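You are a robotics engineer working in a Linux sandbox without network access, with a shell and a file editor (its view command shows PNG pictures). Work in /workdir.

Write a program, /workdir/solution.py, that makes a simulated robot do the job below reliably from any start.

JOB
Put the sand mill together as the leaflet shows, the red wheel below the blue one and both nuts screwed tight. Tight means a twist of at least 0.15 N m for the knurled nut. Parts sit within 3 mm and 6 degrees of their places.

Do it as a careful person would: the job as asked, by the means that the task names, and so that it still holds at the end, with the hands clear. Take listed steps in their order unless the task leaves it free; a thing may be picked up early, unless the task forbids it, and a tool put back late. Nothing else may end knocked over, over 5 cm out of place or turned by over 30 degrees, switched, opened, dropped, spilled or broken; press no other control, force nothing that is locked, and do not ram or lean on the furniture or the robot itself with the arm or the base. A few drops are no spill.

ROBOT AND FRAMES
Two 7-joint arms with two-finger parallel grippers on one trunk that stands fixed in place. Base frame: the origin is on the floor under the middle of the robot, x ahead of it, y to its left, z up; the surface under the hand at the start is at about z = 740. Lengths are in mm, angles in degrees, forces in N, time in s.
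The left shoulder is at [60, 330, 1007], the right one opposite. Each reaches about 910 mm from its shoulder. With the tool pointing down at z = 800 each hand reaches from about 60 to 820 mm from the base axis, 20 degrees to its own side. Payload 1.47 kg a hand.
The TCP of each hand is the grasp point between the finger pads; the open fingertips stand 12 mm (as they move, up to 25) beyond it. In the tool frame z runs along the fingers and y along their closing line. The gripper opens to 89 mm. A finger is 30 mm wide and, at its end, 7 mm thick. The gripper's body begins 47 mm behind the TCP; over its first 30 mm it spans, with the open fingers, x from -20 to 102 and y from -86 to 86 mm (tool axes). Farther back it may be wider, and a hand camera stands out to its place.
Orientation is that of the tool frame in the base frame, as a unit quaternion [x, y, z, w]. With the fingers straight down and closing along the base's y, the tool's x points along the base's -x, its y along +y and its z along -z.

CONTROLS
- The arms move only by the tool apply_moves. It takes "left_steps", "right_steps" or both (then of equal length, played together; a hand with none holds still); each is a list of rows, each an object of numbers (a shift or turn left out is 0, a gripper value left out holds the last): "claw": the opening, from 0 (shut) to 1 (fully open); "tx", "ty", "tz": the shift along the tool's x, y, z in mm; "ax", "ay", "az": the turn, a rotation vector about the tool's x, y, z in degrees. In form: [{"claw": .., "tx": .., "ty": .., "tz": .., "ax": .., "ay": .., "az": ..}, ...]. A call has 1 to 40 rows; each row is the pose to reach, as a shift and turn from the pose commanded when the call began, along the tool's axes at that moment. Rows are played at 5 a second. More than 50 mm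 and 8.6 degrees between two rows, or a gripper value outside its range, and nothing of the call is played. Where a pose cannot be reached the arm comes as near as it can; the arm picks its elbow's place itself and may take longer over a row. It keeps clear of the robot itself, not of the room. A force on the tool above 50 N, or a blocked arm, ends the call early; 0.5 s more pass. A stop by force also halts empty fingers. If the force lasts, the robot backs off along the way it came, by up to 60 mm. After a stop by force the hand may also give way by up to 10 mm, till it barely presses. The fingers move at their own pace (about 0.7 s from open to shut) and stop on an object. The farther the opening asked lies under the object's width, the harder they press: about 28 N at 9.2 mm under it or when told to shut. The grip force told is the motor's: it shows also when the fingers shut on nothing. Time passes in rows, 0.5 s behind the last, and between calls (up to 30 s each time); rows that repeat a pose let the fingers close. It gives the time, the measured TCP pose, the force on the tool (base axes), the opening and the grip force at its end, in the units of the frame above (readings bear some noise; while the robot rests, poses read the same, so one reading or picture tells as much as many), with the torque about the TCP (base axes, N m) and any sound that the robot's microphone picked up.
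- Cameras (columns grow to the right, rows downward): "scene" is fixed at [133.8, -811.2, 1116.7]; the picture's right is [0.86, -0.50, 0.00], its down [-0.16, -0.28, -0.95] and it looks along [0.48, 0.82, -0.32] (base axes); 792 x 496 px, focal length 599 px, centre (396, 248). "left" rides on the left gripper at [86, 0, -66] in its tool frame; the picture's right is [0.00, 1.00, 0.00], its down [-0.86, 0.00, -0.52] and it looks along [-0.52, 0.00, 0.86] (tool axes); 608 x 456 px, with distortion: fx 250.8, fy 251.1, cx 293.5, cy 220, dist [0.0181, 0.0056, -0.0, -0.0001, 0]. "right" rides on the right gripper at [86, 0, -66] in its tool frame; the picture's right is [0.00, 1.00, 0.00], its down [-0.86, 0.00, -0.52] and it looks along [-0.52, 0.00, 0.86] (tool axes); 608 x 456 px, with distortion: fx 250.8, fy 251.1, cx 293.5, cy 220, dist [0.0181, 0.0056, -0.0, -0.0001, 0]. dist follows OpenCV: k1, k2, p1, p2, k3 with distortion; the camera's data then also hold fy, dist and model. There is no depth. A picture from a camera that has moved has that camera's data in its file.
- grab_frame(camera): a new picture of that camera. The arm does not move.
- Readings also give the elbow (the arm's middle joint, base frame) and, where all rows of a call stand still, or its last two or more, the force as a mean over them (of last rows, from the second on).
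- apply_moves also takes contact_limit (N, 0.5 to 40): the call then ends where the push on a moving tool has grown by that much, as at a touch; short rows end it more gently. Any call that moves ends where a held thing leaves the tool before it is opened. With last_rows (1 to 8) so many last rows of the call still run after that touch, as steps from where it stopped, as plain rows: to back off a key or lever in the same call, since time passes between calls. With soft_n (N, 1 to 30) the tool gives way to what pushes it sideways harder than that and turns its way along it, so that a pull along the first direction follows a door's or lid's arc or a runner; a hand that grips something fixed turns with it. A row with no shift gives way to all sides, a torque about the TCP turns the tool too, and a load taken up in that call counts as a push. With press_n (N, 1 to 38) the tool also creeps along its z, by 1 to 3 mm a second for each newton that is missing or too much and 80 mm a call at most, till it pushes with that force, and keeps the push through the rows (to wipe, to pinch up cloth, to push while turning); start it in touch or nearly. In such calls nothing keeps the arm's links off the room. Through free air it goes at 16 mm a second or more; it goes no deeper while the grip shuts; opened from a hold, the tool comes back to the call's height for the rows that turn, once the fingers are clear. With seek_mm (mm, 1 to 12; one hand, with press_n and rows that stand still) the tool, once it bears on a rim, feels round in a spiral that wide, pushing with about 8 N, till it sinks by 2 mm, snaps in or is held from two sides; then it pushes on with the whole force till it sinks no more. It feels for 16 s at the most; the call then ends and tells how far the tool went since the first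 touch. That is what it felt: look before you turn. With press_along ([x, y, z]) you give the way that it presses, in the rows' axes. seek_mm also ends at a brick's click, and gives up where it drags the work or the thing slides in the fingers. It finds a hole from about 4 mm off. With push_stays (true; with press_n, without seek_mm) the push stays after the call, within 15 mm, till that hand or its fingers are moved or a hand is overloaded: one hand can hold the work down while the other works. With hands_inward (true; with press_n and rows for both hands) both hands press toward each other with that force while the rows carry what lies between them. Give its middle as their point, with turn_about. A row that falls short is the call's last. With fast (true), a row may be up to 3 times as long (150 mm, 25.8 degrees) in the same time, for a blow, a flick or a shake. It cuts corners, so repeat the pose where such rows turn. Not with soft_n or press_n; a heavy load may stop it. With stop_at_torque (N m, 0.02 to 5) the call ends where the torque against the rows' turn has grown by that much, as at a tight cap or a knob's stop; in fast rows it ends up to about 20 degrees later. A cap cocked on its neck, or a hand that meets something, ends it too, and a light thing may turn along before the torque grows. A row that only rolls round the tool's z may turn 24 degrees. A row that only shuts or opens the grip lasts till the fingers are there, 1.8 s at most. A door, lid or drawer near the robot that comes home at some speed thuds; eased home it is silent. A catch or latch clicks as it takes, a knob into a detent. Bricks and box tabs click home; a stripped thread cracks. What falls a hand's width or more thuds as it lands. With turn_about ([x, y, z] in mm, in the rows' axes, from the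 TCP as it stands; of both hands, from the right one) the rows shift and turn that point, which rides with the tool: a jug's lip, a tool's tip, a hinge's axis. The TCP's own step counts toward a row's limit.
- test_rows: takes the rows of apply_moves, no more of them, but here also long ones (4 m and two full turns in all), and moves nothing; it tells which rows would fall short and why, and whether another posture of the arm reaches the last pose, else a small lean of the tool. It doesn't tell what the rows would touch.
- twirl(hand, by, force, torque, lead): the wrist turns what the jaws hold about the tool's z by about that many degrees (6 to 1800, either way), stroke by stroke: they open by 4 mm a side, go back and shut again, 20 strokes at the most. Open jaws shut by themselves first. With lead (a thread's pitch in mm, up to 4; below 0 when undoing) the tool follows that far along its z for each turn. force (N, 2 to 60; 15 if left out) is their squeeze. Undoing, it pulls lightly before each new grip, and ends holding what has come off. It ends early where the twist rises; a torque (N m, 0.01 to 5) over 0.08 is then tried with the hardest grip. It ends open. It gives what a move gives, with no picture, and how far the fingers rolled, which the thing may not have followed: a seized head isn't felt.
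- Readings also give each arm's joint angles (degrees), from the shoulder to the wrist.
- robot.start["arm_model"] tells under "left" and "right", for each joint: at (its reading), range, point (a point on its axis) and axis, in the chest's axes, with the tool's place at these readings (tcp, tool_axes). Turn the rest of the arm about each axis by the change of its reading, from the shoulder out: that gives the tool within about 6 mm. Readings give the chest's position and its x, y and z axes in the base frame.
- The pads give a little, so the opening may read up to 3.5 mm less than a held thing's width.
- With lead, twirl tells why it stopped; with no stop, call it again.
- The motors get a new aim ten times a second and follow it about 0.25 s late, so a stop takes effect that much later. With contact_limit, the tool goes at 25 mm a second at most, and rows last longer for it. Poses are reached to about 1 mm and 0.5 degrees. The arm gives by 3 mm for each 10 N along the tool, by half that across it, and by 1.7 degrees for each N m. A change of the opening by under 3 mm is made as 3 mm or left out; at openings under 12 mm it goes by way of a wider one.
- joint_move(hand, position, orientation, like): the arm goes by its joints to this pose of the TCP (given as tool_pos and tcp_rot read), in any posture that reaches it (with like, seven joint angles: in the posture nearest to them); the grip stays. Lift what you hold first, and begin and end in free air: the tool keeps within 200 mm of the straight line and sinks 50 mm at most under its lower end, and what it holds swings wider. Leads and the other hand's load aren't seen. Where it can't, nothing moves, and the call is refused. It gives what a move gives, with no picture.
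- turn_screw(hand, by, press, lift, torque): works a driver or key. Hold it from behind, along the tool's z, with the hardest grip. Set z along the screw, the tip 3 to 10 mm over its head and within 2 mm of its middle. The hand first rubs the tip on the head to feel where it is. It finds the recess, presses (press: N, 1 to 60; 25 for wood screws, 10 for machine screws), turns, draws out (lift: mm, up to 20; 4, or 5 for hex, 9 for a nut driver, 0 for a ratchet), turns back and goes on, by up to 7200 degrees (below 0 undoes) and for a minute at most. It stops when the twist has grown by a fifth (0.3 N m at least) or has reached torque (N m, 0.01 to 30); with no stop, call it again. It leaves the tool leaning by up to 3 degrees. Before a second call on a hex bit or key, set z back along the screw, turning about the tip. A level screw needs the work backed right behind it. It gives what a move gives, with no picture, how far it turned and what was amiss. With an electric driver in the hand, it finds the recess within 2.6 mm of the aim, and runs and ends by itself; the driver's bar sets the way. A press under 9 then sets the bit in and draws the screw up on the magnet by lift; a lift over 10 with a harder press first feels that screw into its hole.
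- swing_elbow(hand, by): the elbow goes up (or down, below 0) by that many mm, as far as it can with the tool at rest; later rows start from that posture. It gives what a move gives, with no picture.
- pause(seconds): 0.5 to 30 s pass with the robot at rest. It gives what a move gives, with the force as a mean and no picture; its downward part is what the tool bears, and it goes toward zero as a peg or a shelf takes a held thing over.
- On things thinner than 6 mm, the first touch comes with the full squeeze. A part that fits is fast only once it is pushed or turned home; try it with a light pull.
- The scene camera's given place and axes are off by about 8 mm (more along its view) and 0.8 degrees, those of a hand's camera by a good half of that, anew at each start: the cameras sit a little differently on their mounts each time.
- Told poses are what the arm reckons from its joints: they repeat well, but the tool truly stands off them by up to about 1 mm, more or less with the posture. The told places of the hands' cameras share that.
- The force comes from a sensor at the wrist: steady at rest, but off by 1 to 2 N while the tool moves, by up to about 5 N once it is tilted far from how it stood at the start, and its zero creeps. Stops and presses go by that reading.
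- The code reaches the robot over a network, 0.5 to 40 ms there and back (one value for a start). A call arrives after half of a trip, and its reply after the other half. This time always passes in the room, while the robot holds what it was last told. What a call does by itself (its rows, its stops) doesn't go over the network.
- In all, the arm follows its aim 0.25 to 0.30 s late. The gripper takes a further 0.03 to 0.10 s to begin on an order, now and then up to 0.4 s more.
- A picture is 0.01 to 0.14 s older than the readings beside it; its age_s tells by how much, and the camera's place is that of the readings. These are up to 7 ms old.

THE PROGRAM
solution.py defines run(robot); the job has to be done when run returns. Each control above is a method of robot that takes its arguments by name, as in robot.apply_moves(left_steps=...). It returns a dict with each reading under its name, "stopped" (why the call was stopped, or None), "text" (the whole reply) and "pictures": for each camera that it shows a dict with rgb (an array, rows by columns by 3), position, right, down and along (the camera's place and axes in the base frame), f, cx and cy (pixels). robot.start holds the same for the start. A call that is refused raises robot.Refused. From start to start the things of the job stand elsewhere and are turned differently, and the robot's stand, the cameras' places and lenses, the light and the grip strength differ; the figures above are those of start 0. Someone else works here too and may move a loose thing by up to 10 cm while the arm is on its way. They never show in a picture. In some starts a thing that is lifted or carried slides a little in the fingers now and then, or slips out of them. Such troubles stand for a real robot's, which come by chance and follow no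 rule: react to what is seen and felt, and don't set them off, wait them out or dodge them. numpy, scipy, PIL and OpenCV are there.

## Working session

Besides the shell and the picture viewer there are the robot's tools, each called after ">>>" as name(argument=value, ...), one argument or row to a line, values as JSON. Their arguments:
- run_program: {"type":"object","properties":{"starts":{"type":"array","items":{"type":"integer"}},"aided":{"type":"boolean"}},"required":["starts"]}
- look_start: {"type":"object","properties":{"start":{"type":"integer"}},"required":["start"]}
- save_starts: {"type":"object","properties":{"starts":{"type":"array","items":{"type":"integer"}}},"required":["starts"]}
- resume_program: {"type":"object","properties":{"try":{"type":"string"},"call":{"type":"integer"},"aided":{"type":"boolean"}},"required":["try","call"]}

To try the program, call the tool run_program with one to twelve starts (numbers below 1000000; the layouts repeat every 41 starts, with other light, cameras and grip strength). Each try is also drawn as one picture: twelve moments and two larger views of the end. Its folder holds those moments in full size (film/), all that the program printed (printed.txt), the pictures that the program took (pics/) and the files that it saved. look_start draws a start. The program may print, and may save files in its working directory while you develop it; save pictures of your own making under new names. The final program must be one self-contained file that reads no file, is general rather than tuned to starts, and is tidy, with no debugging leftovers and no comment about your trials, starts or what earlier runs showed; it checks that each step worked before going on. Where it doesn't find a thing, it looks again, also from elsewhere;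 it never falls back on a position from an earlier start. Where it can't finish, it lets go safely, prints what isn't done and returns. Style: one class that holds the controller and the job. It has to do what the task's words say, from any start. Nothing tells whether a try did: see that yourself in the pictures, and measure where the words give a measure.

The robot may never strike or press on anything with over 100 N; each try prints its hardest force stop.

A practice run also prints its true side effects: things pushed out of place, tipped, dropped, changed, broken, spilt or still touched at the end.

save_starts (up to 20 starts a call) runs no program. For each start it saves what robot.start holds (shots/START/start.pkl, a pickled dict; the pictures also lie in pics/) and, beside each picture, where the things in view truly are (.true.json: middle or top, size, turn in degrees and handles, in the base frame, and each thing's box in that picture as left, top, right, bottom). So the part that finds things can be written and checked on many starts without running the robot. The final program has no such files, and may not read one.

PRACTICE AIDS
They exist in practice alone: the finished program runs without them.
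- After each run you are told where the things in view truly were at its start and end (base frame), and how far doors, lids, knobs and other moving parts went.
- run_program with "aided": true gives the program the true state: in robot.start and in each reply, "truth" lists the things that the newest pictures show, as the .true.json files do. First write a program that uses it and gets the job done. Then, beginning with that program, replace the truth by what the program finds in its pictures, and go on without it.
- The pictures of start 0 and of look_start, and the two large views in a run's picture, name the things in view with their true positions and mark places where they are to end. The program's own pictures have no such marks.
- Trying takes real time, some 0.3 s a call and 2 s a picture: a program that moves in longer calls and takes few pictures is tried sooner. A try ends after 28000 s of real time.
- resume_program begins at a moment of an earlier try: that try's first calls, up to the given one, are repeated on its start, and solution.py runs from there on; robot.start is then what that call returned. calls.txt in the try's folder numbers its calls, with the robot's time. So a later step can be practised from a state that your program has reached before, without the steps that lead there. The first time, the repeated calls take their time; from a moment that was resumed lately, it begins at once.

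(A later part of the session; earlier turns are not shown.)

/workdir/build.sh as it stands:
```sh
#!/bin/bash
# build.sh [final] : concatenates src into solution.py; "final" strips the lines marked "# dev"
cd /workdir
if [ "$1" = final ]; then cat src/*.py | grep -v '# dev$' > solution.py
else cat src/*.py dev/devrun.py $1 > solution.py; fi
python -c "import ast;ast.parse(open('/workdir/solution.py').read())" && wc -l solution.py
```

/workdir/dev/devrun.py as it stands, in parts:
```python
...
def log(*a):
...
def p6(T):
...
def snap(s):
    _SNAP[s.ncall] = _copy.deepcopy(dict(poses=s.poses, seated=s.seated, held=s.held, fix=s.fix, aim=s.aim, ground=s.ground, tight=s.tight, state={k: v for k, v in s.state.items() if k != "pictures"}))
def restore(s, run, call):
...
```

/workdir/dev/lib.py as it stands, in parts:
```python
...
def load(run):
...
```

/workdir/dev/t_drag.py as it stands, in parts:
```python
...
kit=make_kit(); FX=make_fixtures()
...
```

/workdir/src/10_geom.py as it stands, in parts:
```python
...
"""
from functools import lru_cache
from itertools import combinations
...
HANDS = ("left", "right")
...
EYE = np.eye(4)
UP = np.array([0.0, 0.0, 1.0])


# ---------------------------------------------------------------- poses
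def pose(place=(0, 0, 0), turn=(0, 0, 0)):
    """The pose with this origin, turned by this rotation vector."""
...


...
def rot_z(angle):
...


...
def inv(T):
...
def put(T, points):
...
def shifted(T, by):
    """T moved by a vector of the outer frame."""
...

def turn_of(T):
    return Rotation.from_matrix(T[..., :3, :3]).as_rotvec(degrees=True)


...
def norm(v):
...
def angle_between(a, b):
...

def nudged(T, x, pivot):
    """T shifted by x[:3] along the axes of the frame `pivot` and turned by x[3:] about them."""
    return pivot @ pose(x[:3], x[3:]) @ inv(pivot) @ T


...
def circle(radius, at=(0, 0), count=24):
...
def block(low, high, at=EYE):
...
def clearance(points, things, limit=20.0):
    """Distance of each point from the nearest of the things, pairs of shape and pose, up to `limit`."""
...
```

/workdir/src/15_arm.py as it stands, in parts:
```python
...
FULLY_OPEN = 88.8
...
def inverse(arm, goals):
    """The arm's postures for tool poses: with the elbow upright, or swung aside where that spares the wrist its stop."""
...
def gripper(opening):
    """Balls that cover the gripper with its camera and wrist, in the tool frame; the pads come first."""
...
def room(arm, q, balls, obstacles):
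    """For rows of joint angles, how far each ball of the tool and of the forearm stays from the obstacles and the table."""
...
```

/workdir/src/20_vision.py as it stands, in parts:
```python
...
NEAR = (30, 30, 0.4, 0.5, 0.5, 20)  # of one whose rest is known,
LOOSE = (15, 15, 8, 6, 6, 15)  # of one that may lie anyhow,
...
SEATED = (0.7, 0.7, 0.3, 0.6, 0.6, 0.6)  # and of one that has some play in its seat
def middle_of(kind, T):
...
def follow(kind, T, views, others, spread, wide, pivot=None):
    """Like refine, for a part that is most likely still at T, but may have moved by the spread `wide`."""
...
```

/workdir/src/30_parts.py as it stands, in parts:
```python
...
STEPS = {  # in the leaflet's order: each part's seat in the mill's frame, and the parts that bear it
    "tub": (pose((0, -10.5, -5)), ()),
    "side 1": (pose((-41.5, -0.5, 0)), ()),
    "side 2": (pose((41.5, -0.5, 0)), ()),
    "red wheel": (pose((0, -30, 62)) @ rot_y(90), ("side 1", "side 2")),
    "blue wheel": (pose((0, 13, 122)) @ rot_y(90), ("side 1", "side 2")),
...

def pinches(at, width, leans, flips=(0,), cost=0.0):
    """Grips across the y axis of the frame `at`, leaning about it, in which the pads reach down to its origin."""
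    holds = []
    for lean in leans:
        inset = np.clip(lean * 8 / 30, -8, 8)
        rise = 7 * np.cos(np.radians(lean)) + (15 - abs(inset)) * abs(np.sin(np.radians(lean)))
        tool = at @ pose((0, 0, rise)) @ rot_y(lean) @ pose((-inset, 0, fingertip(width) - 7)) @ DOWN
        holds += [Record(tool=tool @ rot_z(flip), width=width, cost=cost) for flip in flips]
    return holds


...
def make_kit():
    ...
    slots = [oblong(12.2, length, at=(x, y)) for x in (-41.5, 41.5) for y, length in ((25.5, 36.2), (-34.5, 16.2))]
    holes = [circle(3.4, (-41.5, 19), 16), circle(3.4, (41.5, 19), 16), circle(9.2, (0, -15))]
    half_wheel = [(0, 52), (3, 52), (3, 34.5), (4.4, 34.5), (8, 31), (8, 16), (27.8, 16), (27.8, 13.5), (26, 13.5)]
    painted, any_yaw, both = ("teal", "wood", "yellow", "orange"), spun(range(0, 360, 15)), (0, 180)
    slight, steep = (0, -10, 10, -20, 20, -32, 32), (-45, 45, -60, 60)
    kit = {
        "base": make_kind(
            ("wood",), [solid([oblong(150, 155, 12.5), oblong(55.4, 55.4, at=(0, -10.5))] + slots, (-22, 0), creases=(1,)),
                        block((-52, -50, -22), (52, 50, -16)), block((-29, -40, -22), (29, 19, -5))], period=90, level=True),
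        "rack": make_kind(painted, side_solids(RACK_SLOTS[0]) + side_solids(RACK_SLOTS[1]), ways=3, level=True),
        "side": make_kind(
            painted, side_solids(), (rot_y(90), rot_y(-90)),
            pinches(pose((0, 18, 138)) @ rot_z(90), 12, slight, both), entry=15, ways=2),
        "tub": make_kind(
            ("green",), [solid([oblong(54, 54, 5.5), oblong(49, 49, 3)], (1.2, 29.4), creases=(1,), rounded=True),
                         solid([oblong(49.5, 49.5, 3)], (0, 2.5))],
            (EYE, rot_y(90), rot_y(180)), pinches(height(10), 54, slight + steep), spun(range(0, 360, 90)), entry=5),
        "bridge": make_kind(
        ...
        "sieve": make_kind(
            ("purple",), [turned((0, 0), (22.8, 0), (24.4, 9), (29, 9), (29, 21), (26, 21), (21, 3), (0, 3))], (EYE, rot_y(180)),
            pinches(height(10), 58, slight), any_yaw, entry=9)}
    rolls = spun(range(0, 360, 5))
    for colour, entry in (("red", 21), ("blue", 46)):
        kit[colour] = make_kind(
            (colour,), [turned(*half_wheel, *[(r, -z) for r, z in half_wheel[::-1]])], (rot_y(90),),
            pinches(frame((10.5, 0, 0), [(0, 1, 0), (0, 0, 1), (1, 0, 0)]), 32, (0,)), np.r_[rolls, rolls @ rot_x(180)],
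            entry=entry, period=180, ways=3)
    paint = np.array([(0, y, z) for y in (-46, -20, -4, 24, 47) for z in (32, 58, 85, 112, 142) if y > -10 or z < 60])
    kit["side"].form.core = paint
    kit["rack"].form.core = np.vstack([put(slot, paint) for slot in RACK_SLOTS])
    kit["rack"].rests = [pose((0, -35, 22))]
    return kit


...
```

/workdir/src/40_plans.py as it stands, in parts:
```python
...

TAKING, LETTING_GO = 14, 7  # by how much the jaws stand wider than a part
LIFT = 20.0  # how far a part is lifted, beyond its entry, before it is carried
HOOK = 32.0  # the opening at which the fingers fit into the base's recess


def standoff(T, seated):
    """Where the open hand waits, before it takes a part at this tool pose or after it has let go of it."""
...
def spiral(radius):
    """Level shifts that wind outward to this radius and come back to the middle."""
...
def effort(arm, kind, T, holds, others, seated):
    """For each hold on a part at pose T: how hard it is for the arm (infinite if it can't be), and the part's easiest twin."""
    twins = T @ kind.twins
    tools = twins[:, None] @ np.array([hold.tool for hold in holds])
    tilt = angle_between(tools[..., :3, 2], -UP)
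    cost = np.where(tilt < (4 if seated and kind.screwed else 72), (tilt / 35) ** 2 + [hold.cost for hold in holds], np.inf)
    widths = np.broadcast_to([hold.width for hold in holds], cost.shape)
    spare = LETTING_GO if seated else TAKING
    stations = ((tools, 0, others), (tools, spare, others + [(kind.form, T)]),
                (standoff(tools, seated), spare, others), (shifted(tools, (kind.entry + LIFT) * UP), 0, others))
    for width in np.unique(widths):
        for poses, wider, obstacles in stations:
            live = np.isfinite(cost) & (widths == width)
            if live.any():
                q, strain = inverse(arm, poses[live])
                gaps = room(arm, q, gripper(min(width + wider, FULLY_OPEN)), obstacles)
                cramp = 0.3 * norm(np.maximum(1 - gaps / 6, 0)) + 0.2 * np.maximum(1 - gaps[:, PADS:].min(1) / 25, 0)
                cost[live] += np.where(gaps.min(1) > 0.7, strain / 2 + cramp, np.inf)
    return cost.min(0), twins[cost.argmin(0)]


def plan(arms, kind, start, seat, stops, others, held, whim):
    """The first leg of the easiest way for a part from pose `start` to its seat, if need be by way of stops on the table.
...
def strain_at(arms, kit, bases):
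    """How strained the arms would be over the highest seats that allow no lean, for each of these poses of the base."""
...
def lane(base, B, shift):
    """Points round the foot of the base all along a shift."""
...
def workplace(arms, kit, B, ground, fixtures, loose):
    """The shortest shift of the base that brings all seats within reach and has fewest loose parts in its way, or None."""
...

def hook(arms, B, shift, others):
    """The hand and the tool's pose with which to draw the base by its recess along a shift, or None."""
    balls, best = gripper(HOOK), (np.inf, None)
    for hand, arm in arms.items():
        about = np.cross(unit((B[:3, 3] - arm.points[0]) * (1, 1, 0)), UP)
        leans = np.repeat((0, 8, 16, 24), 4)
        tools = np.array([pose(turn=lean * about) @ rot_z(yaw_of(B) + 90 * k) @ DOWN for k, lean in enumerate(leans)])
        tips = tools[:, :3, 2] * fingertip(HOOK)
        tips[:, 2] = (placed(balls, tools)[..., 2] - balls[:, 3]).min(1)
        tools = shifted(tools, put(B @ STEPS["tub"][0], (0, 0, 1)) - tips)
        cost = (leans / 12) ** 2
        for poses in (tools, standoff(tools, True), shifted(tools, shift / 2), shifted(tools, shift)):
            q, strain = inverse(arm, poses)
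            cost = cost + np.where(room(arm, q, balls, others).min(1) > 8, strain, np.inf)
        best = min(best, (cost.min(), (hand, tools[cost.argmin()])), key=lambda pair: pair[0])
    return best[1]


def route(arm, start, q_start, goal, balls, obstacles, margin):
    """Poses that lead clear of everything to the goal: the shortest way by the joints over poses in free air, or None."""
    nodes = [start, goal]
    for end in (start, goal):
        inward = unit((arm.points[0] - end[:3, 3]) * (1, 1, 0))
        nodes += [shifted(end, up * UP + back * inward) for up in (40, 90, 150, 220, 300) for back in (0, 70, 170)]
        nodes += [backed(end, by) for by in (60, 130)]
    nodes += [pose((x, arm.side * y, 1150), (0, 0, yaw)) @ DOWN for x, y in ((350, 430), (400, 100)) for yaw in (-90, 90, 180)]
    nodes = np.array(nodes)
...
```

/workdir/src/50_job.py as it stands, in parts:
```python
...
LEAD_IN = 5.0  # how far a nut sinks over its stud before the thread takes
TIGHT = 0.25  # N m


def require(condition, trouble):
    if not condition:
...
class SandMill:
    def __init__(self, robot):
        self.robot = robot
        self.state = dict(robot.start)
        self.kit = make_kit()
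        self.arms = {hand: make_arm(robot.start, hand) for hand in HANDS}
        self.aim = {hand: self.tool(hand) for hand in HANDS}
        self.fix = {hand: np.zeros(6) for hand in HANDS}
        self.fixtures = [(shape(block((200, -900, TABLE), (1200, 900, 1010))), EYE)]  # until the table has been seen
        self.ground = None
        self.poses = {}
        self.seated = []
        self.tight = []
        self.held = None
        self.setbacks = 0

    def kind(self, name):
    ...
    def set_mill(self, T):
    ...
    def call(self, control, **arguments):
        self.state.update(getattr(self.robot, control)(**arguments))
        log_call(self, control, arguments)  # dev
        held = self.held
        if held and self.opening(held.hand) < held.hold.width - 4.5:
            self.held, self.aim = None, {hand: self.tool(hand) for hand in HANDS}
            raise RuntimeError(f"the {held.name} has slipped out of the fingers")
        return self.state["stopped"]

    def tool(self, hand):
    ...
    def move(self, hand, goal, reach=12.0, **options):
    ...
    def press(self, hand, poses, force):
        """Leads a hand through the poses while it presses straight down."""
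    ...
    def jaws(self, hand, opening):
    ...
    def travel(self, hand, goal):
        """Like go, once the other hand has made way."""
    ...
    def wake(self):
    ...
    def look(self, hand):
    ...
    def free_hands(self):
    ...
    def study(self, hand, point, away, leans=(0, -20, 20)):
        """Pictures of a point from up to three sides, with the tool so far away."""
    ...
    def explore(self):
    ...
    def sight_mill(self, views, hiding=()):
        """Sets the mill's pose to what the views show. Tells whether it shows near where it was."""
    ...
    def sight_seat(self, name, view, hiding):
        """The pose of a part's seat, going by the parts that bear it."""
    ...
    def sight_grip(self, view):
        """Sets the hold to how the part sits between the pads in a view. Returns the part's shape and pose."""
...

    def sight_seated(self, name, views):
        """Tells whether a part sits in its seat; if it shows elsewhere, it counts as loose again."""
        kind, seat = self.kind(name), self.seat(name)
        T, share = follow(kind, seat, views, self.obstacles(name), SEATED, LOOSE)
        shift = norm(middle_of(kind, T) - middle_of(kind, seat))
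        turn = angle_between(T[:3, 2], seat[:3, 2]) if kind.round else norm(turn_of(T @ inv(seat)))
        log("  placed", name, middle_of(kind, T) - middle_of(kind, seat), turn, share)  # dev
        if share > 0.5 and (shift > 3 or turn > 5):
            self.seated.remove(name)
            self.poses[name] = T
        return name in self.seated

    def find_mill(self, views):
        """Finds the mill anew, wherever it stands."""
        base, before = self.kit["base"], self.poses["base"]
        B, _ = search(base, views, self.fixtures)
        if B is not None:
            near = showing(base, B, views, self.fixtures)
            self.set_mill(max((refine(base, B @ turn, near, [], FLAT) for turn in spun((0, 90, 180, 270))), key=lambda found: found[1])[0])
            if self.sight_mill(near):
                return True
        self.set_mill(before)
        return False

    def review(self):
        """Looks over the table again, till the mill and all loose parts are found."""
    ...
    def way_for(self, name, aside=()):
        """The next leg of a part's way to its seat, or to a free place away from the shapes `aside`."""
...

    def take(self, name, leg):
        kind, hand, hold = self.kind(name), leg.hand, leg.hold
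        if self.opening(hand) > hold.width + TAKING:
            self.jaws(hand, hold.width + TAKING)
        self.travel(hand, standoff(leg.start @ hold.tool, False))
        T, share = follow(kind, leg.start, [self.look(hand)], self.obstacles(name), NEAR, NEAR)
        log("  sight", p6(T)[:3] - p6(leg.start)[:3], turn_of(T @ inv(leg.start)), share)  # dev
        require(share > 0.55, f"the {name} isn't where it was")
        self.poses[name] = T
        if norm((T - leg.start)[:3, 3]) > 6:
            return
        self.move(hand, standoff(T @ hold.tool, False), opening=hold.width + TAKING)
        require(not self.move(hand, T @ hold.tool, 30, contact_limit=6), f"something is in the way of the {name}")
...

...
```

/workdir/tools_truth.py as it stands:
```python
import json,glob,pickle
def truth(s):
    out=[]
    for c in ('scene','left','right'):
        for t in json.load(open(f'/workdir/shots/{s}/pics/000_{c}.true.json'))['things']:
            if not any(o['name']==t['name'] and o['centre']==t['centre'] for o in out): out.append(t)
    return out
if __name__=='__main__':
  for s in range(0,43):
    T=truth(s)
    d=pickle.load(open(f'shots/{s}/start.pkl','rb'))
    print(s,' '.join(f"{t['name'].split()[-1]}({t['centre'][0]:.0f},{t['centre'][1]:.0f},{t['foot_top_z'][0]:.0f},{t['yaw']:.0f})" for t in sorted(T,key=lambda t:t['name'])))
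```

View /workdir/v/w.png

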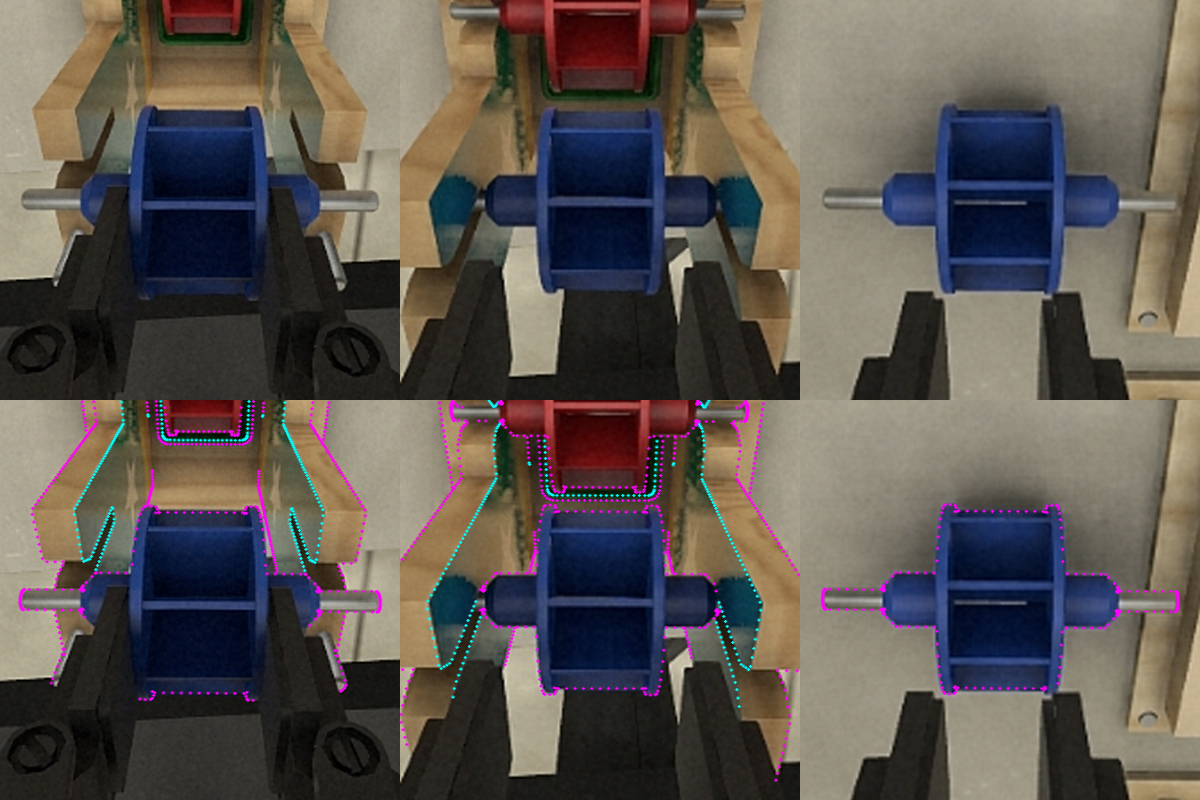

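View /workdir/v/a.png

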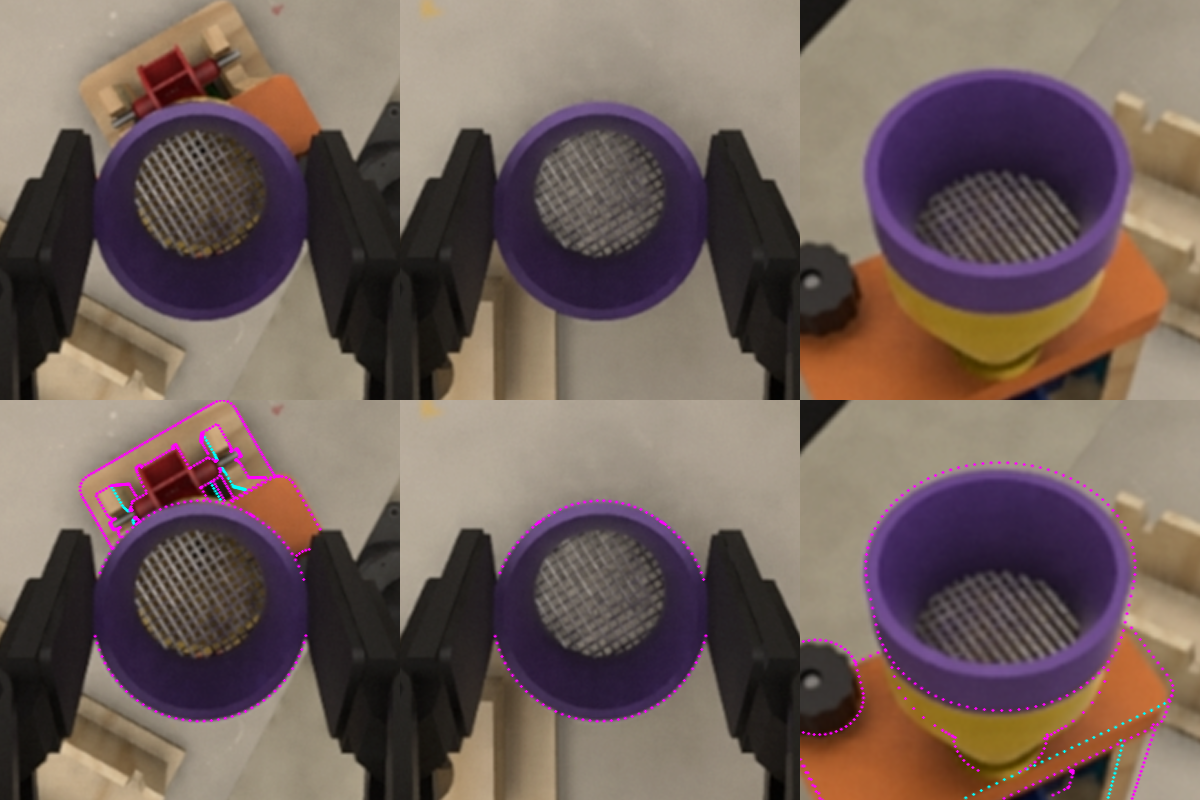

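```bash
cd /workdir && cp -r src src_020 && python - <<'EOF'
import re
p='src/30_parts.py'; s=open(p).read()
s=s.replace('''def pinches(at, width, leans, flips=(0,), cost=0.0):
    """Grips across the y axis of the frame `at`, leaning about it, in which the pads reach down to its origin."""''','''def pinches(at, width, leans, flips=(0,), cost=0.0, spare=9.0):
    """Grips across the y axis of the frame `at`, leaning about it, in which the pads reach down to its origin.

    The open jaws stand wider than the part by `spare`.
    """''')
s=s.replace('width=width, cost=cost) for flip','width=width, open=width + spare, cost=cost) for flip')
s=s.replace('''block((-29, -40, -22), (29, 19, -5))], period=90, level=True),''','''block((-29, -40, -22), (29, 19, -5))],
            (EYE,), pinches(pose((0, 25.5, -9)) @ rot_z(90), 70.8, slight, both, spare=5.2), period=90, level=True),''')
s=s.replace('''            entry=entry, period=180, ways=3)
''','''            entry=entry, period=180, ways=3)
        edges = kit[colour].form.edges
        edges[np.abs(edges[:, 2]) < 13.4, 12] *= 0.25  # between the discs, the outline depends on how the paddles stand
''')
open(p,'w').write(s)

p='src/40_plans.py'; s=open(p).read()
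s=s.replace('''TAKING, LETTING_GO = 14, 7  # by how much the jaws stand wider than a part
''','').replace('''HOOK = 32.0  # the opening at which the fingers fit into the base's recess
''','')
s=s.replace('''    widths = np.broadcast_to([hold.width for hold in holds], cost.shape)
    spare = LETTING_GO if seated else TAKING
    stations = ((tools, 0, others), (tools, spare, others + [(kind.form, T)]),
                (standoff(tools, seated), spare, others), (shifted(tools, (kind.entry + LIFT) * UP), 0, others))
    for width in np.unique(widths):
        for poses, wider, obstacles in stations:
            live = np.isfinite(cost) & (widths == width)
            if live.any():
                q, strain = inverse(arm, poses[live])
                gaps = room(arm, q, gripper(min(width + wider, FULLY_OPEN)), obstacles)
''','''    for width, wide in {(hold.width, hold.open) for hold in holds}:
        for poses, opening, obstacles in ((tools, width, others), (tools, wide, others + [(kind.form, T)]),
                                          (standoff(tools, seated), wide, others),
                                          (shifted(tools, (kind.entry + LIFT) * UP), width, others)):
            live = np.isfinite(cost) & [hold.width == width for hold in holds]
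            if live.any():
                q, strain = inverse(arm, poses[live])
                gaps = room(arm, q, gripper(opening), obstacles)
''')
s=s[:s.index('def hook(')]+s[s.index('def route('):]
open(p,'w').write(s)
EOF
python - <<'EOF'
import pickle,sys
sys.path.insert(0,'/workdir/dev')
import os; os.chdir('/workdir')
from lib import *
d=load('020_start18'); print(d['snap'][221]['state'].keys()); print(d['snap'][221]['state'].get('fingers rolled'))
EOF
cat dev/lib.py; cat dev/t_drag.py
```

```text
dict_keys(['stopped', 'text', 'time_s', 'left_tool_pos', 'left_tcp_rot', 'left_ft_force', 'left_ft_torque', 'left_grip_width', 'left_finger_force', 'left_joint angles', 'left_elbow', 'right_tool_pos', 'right_tcp_rot', 'right_ft_force', 'right_ft_torque', 'right_grip_width', 'right_finger_force', 'right_joint angles', 'right_elbow', 'chest position', 'chest axes', 'arm_model', "left joints allow a turn about the tool's z of", "right joints allow a turn about the tool's z of", 'left_mean force', 'right_mean force', 'stopped in row 7 (left hand)', 'stopped in row 6 (left hand)', 'stopped in row 10 (left hand)', 'stopped in row 12 (left hand)', 'stopped in row 12 (right hand)', 'stopped in row 7 (right hand)', 'fingers rolled', 'strokes'])
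183.0
import sys,pickle,glob,time,json,os
sys.path.insert(0,'/workdir/dev'); sys.path.insert(0,'/workdir')
for _f in sorted(glob.glob('/workdir/src/*.py')): exec(compile(open(_f).read(),_f,'exec'))
np.set_printoptions(precision=2,suppress=True,linewidth=200)
def draw(view,items,sc=3,crop=None,size=None,others=()):
    es=[contour(f,T,view,others) for f,T in items]
    if crop is None:
        P=np.vstack([e.pixels for e in es]+[project(view,put(items[0][1],items[0][0].centre))[None]]); c=(P.min(0)+P.max(0))/2; h=max(np.ptp(P,axis=0).max()/2+10,20)
        crop=(c[0]-h,c[1]-h,c[0]+h,c[1]+h)
    if size: sc=size/(crop[2]-crop[0])
    M=np.array([[sc,0,-crop[0]*sc],[0,sc,-crop[1]*sc]])
    im=cv2.warpAffine(np.clip(view.rgb,0,255).astype(np.uint8),M,(int(round((crop[2]-crop[0])*sc)),int(round((crop[3]-crop[1])*sc))),flags=cv2.INTER_CUBIC)
    for e in es:
        for p,o in zip(e.pixels,e.outline): cv2.circle(im,tuple(np.round((p-crop[:2])*sc*8).astype(int)),9,(255,0,255) if o else (0,255,255),-1,cv2.LINE_AA,3)
    return im
def tile(ims,out,cols=3):
    w=max(i.shape[1] for i in ims);h=max(i.shape[0] for i in ims); o=np.zeros((h*((len(ims)+cols-1)//cols),w*cols,3),np.uint8)
    for k,m in enumerate(ims): o[(k//cols)*h:(k//cols)*h+m.shape[0],(k%cols)*w:(k%cols)*w+m.shape[1]]=m
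    cv2.imwrite(out,o[...,::-1])

def load(run):
    d=pickle.load(open(f'/workdir/runs/{run}/dev.pkl','rb')); V=[]
    files=sorted(f for f in glob.glob(f'/workdir/runs/{run}/pics/*.png') if not os.path.basename(f).startswith('000'))
    bycall={int(os.path.basename(f).split('_')[0]):f for f in files}
    d['files']=[bycall.get(p['call']) for p in d['pics']] if all(p['call'] in bycall for p in d['pics']) else files[-len(d['pics']):]
    def view(i,fix=None):
        p=d['pics'][i]; v=make_view(dict(p['meta'],rgb=cv2.imread(d['files'][i])[...,::-1]),p['hand'],p['tool'][:3,3],p['opening'],p['fix'] if fix is None else fix); v.n=i; return v
    d['view']=view
    return d

VERB=os.environ.get('V')
def log(*a):
    if VERB: print(*a)
def p6(T): return np.r_[T[:3,3],turn_of(T)]
from lib import *
from tools_truth import truth
kit=make_kit(); FX=make_fixtures()
def world(s):
    TR=truth(s); b=[t for t in TR if 'base' in t['name']][0]; B=pose((*b['centre'][:2],762),(0,0,b['yaw']))
    S=min((t['centre'] for t in TR if t['name']=='mill side'),key=lambda c:c[1]); R=pose((S[0],S[1],762))
    P={'base':B,'side 1':R@RACK_SLOTS[0],'side 2':R@RACK_SLOTS[1]}; w=['red wheel','blue wheel']; n=['nut 1','nut 2']
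    for t in TR:
        k=t['name'].split()[-1]
        if k in('base','side','leaflet'): continue
        name=w.pop(0) if k=='wheel' else n.pop(0) if k=='nut' else k; kind=kit[name.split()[0]]
        T=rot_z(t['yaw'])@(kind.rests[1] if k=='funnel' and t['tilt']>30 else kind.rests[0]); P[name]=shifted(T,np.array(t['centre'])-middle_of(kind,T)); P[name][2,3]+=max(0,740-put(P[name],kind.form.edges[:,:3])[:,2].min())
    fx=[(f,R) for f in FX]+[(shape(solid([[(-4, 0), (200, 0), (200, 270), (152, 270)]], (-215,215), rot_x(90))),pose((S[0]+165,0,740)))]
    st=pickle.load(open(f'/workdir/shots/{s}/start.pkl','rb')); arms={h:make_arm(st,h) for h in HANDS}
    ground=cv2.convexHull(np.vstack([put(T,f.cloud)[:,:2] for f,T in fx+[(kit[n.split()[0]].form,T) for n,T in P.items()]]).astype(np.float32))
    return P,fx,arms,ground
if __name__=='__main__':
  for s in range(41):
    P,fx,arms,ground=world(s); B=P['base']; t0=time.time(); st=strain_at(arms,kit,B[None])[0]
    if st>0.3:
        loose={n:(kit[n.split()[0]].form,T) for n,T in P.items() if n!='base'}
        sh=workplace(arms,kit,B,ground,fx,list(loose.values()))
        if sh is None: print(s,'NONE'); continue
        way=[n for n,t in loose.items() if clearance(lane(kit['base'],B,sh),[t]).min()<6]
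        h=hook(arms,B,sh,fx+[t for n,t in loose.items() if n not in way])
        print(s,round(st,2),sh,int(norm(sh)),way,h and (h[0],int(angle_between(h[1][:3,2],-UP))),round(time.time()-t0,1))
```

```bash
cd /workdir && python - <<'EOF'
p='src/10_geom.py'; s=open(p).read()
s=s.replace('''def nudged(T, x, pivot):''','''def apart(A, B):
    """The distance or the angle between two poses, whichever is the greater number."""
    return max(norm((A - B)[:3, 3]), norm(turn_of(inv(A) @ B)))


def nudged(T, x, pivot):''')
s=s.replace('''def turn_of(T):''','''def raised(T, by):
    return shifted(T, by * UP)


def turn_of(T):''')
s=s.replace('''UP = np.array([0.0, 0.0, 1.0])
''','''UP = np.array([0.0, 0.0, 1.0])
LEVEL = 1 - UP
''')
open(p,'w').write(s)

p='src/50_job.py'; s=open(p).read()
s=s.replace('''TIGHT = 0.25  # N m
''','''TIGHT = 0.25  # N m
OFFSETS = np.pad(np.r_[[(0, 0)], circle(1.8, count=5)], ((0, 0), (0, 1)))  # where a part is tried, round about its seat
PATIENCE = 12  # so many setbacks are borne
''')
s=s.replace('''        self.tight = []
''','')
s=s.replace("held.hold.width - 4.5","held.hold.width - 8")
a=s.index("    def sight_seated("); b=s.index("    def find_mill(")
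s=s[:a]+'''    def sight_seated(self, name, views):
        """Tells whether a part shows in its seat; if not, its pose is set to where it seems to be."""
        kind, seat = self.kind(name), self.seat(name)
        T, share = follow(kind, seat, views, self.obstacles(name), SEATED, LOOSE)
        shift = norm(middle_of(kind, T) - middle_of(kind, seat))
        turn = angle_between(T[:3, 2], seat[:3, 2]) if kind.round else norm(turn_of(T @ inv(seat)))
        log("  placed", name, middle_of(kind, T) - middle_of(kind, seat), turn, share)  # dev
        sits = share > 0.5 and shift < 3 and turn < 5
        self.poses[name] = seat if sits else T
        return sits

    def confirm(self, name, hand):
        """Makes sure that the part just put in sits in its seat: at a glance, or else from several sides."""
        views = [self.look(hand)]
        if not (self.sight_mill(views) and self.sight_seated(name, views)):
            views = self.study(hand, middle_of(self.kind(name), self.seat(name)), 110)
            require(self.sight_mill(views), "the mill isn't where it was")
            if not self.sight_seated(name, views):
                self.seated.remove(name)
                raise RuntimeError(f"the {name} doesn't sit right")

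'''+s[b:]
a=s.index("    def take(self")
s=s[:a]+'''    def grasp(self, name, leg):
        """Shuts a hand on a part. Tells if it did; it doesn't if the part shows too far from where the leg begins."""
        hand, hold = leg.hand, leg.hold
        self.jaws(hand, hold.open)
        self.travel(hand, standoff(leg.start @ hold.tool, False))
        T, share = follow(self.kind(name), leg.start, [self.look(hand)], self.obstacles(name), NEAR, NEAR)
        log("  sight", p6(T)[:3] - p6(leg.start)[:3], turn_of(T @ inv(leg.start)), share)  # dev
        require(share > 0.55, f"the {name} isn't where it was")
        self.poses[name] = T
        if norm((T - leg.start)[:3, 3]) > 6:
            return False
        self.move(hand, standoff(T @ hold.tool, False))
        require(not self.move(hand, T @ hold.tool, 30, contact_limit=6), f"something is in the way of the {name}")
        self.jaws(hand, hold.width - 11)
        if abs(self.state[hand + "_grip_width"] - hold.width) > 3:
            self.let_go(hand, hold)
            raise RuntimeError(f"the {name} isn't between the pads")
        return True

    def let_go(self, hand, hold):
        self.jaws(hand, hold.open)
        self.draw_back(hand)

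    def draw_back(self, hand):
        goal = standoff(self.aim[hand], True)
        for _ in range(2):
            if norm((goal - self.aim[hand])[:3, 3]) > 2:
                self.move(hand, goal)

    def take(self, name, leg):
        if self.grasp(name, leg):
            self.held = Record(name=name, hand=leg.hand, hold=Record(**vars(leg.hold)))
            del self.poses[name]
            stopped = self.move(leg.hand, raised(self.aim[leg.hand], self.kind(name).entry + LIFT))
            require(not stopped, stopped)
            self.sight_grip(self.look(leg.hand))

    def release(self, T):
        """Lets go of the held part, which has the pose T."""
        held, self.held = self.held, None
        self.poses[held.name] = T
        self.let_go(held.hand, held.hold)

    def set_down(self, leg):
        hand, hold = leg.hand, self.held.hold
        self.travel(hand, raised(leg.end @ hold.tool, LIFT))
        self.sight_grip(self.look(hand))
        self.move(hand, raised(leg.end @ hold.tool, 8))
        self.move(hand, raised(leg.end @ hold.tool, -4), 3, contact_limit=4)
        require((self.tool(hand) - leg.end @ hold.tool)[2, 3] < 4, f"something lies where the {self.held.name} was to be set down")
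        self.release(leg.end)

    def line_up(self, twin):
        """Brings the held part by sight to just over its seat. Returns the seat; None if the part has slid in the fingers."""
        name, hand, hold = self.held.name, self.held.hand, self.held.hold
        before = hold.tool
        for _ in range(4):
            view = self.look(hand)
            seat = self.sight_seat(name, view, [self.sight_grip(view)]) @ twin
            if apart(before, hold.tool) > 3:
                return None
            over = raised(seat @ hold.tool, self.kind(name).entry + 7)
            miss = (view.tool - over)[:3, 3]
            log("  off", -miss, turn_of(over @ inv(view.tool)))  # dev
            if norm(miss) < 2:
                return seat
            self.move(hand, raised(over, max(miss[2], 0) * (norm(miss * LEVEL) > 5)))
        raise RuntimeError(f"the {name} can't be lined up with its seat")

    def lower(self, seat):
        """Lowers the held part into a seat, a nut till its thread takes. Tells if it got there."""
        hand, kind = self.held.hand, self.kind(self.held.name)
        home = raised(seat @ self.held.hold.tool, (kind.entry - LEAD_IN) * kind.screwed)
        for height in (5, 3.5, 2):
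            lag = (self.aim[hand] - self.tool(hand))[:3, 3] * LEVEL
            self.move(hand, shifted(seat @ self.held.hold.tool, lag + (kind.entry + height) * UP))
            log("  lag", (self.tool(hand) - home)[:2, 3])  # dev
        self.move(hand, raised(self.aim[hand], (home - self.aim[hand])[2, 3] - 4), 3, contact_limit=6)
        log("  short", (self.tool(hand) - home)[:3, 3])  # dev
        if (self.tool(hand) - home)[2, 3] > 2.2:
            self.press(hand, [shifted(self.aim[hand], step) for step in spiral(2.5)], 6)
            log("  short", (self.tool(hand) - home)[:3, 3])  # dev
        return (self.tool(hand) - home)[2, 3] < 2.2

    def twirl(self, hand, way, **options):
        """Turns a nut on (way 1) or off (way -1) till that ends by itself. Returns why it did, and the turns made."""
        turns = 0
        for _ in range(5):
            stopped = self.call("twirl", hand=hand, by=1800 * way, lead=PITCH * way, **options)
            self.aim[hand] = self.tool(hand)
            turns += abs(self.state["fingers rolled"]) / 360
            if stopped:
                break
        return stopped or "", turns

    def screw(self):
        """Screws the held nut tight. If it jams before it is down, or takes no thread, it is undone and held again."""
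        hand, hold = self.held.hand, self.held.hold
        stopped, turns = self.twirl(hand, 1, force=15, torque=TIGHT)
        log("  turns", turns, stopped)  # dev
        if "torque asked for" in stopped and turns * PITCH > 0.6 * (self.kit["nut"].entry - LEAD_IN):
            return True
        self.twirl(hand, -1, force=40)
        self.jaws(hand, hold.width - 11)
        return False

    def mount(self, leg):
        """Puts the held part into its seat."""
        name, hand, hold = self.held.name, self.held.hand, self.held.hold
        kind, twin = self.kind(name), inv(self.seat(name)) @ leg.end
        self.travel(hand, raised(leg.end @ hold.tool, kind.entry + LIFT))
        for offset in OFFSETS:
            seat = self.line_up(twin)
            if seat is None:
                return
            over = self.aim[hand]
            if self.lower(shifted(seat, offset)) and (not kind.screwed or self.screw()):
                self.seated.append(name)
                self.release(seat)
                return self.confirm(name, hand)
            self.move(hand, raised(self.aim[hand], (over - self.aim[hand])[2, 3] + 4))
        raise RuntimeError(f"the {name} doesn't go home")

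    def fetch_base(self):
        """Draws the base nearer if its seats lie out of reach; what lies in its way is first put aside. Tells if it had to."""
        base, B = self.kit["base"], self.poses["base"]
        if strain_at(self.arms, self.kit, B[None])[0] < 1:
            return False
        loose = {name: (self.kind(name).form, T) for name, T in self.poses.items() if name != "base"}
        shift = workplace(self.arms, self.kit, B, self.ground, self.fixtures, loose.values())
        require(shift is not None, "there is no place for the base within reach")
        log("shift", shift)  # dev
        for name, thing in loose.items():
            if clearance(lane(base, B, shift), [thing]).min() < 6:
                aside = [(base.form, shifted(B, share * shift)) for share in (0.5, 1)]
                self.take(name, self.way_for(name, aside))
                if self.held:
                    self.set_down(self.way_for(name, aside))
                return True
        leg = plan(self.arms, base, B, None, [shifted(B, shift)], self.obstacles("base"), None, min(self.setbacks, 3))
        require(leg, "no hand reaches the base")
        if self.grasp("base", leg):
            start = self.aim[leg.hand]
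            self.move(leg.hand, shifted(start, shift + UP), 8, contact_limit=20)
            self.set_mill(shifted(self.poses["base"], (self.aim[leg.hand] - start)[:3, 3]))
            self.let_go(leg.hand, leg.hold)
            require(self.sight_mill([self.look(leg.hand)]), "the base hasn't followed the hand")
        return True

    # ------------------------------------------------------------ the job

    def inspect(self):
        """Looks at the finished mill from several sides; a part that shows out of its seat counts as loose again."""
        point = put(self.poses["base"], (0, 0, 130))
        hand = min(HANDS, key=lambda hand: norm(point - self.arms[hand].points[0]))
        views = self.study(hand, point, 170, (50, -50, 35, -35))
        require(self.sight_mill(views), "the mill isn't where it was")
        self.seated = [name for name in STEPS if self.sight_seated(name, views)]

    def advance(self):
        """Does the next thing that is to be done. Tells whether there is more that can be done."""
        if len(self.seated) == len(STEPS):
            self.inspect()
        if len(self.seated) == len(STEPS) or self.seated != list(STEPS)[:len(self.seated)]:
            return False
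        if self.ground is None:
            self.wake()
            self.explore()
        elif self.held:
            leg = self.way_for(self.held.name)
            self.mount(leg) if leg.seated else self.set_down(leg)
        elif self.seated or not self.fetch_base():
            name = list(STEPS)[len(self.seated)]
            require(name in self.poses, f"the {name} can't be found")
            self.take(name, self.way_for(name))
        return True

    def recover(self):
        """Gets the hands clear after a setback and looks at everything anew."""
        for hand in self.free_hands():
            if self.aim[hand][2, 3] < 1050:
                self.draw_back(hand)
        if self.ground is not None:
            self.review()

    def attempt(self, *actions):
        """Does the actions in turn till one meets with trouble. Returns the last one's result, or None after trouble."""
        try:
            return [action() for action in actions][-1]
        except (RuntimeError, self.robot.Refused) as trouble:
            print("Setback:", trouble)
            log("SETBACK", trouble)  # dev
            self.setbacks += 1

    def put_away(self):
        self.set_down(self.way_for(self.held.name, self.obstacles()))

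    def build(self):
        more = True
        while more is not False and self.setbacks < PATIENCE:
            more = self.attempt(self.advance) if more else self.attempt(self.recover, self.advance)
        for _ in range(3):
            if self.held:
                self.attempt(self.put_away)
        for hand in HANDS:
            self.attempt(partial(self.park, hand))
        missing = [name for name in STEPS if name not in self.seated]
        print("Not in place: " + ", ".join(missing) if missing else "The sand mill is built, and both nuts are tight.")


def run(robot):
    SandMill(robot).build()
'''
s=s.replace("TIGHT = 0.25","PITCH = 1.0\nTIGHT = 0.25")
open(p,'w').write(s)
p='src/10_geom.py'; s=open(p).read()
s=s.replace("from functools import lru_cache","from functools import lru_cache, partial")
open(p,'w').write(s)
p='dev/devrun.py'; s=open(p).read()
s=s.replace(" tight=s.tight,","")
open(p,'w').write(s)
p='dev/t_drag.py'; s=open(p).read()
s=s.replace("h=hook(arms,B,sh,fx+[t for n,t in loose.items() if n not in way])","h=plan(arms,kit['base'],B,None,[shifted(B,sh)],fx+[t for n,t in loose.items() if n not in way],None,0)").replace("(h[0],int(angle_between(h[1][:3,2],-UP)))","(h.hand,round(h.effort,1),int(angle_between(h.hold.tool[:3,2],-UP)))")
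open(p,'w').write(s)
EOF
./build.sh && python dev/t_drag.py
```

```text
1607 solution.py
0 0.34 [-13.   6.  -0.] 14 [] ('left', np.float64(5.7), 0) 0.6
2 inf [-129.  -15.   -0.] 129 ['nut 1'] ('left', np.float64(6.2), 19) 1.0
7 0.66 [-20.   0.  -0.] 20 [] ('left', np.float64(5.7), 0) 0.8
13 inf [-76.   8.  -0.] 76 [] ('left', np.float64(6.1), 0) 0.7
14 inf [-37.   0.  -0.] 37 [] ('left', np.float64(5.7), 0) 0.6
16 0.38 [-5.  7. -0.] 8 [] ('left', np.float64(5.7), 0) 0.8
22 inf [-99.  49.  -0.] 110 [] ('right', np.float64(6.1), 19) 0.6
23 inf [-74.  10.  -0.] 74 [] ('right', np.float64(5.7), 0) 0.6
25 inf [-19.  18.  -0.] 26 [] ('left', np.float64(5.7), 0) 0.6
36 inf [-57.  23.  -0.] 61 [] ('right', np.float64(5.7), 0) 0.6
37 0.35 [-4.  0. -0.] 4 [] ('right', np.float64(5.7), 0) 0.7
39 inf [-91.   7.  -0.] 91 [] ('left', np.float64(6.3), 0) 0.7
40 inf [-48.  58.  -0.] 75 [] ('left', np.float64(5.7), 0) 0.8
```

```bash
cd /workdir && python - <<'EOF'
p='src/50_job.py'; s=open(p).read()
s=s.replace('''        self.seated = [name for name in STEPS if self.sight_seated(name, views)]
''','''        self.seated = [name for name in STEPS if self.sight_seated(name, views)]
        require(len(self.seated) == len(STEPS), "a part has come out of its seat")
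''')
s=s.replace('''        while more is not False and self.setbacks < PATIENCE:
            more = self.attempt(self.advance) if more else self.attempt(self.recover, self.advance)
''','''        for _ in range(12 * len(STEPS)):
            more = self.attempt(self.advance) if more else self.attempt(self.recover, self.advance)
            if more is False or self.setbacks >= PATIENCE:
                break
''')
open(p,'w').write(s)
EOF
./build.sh
```

```text
1610 solution.py
```

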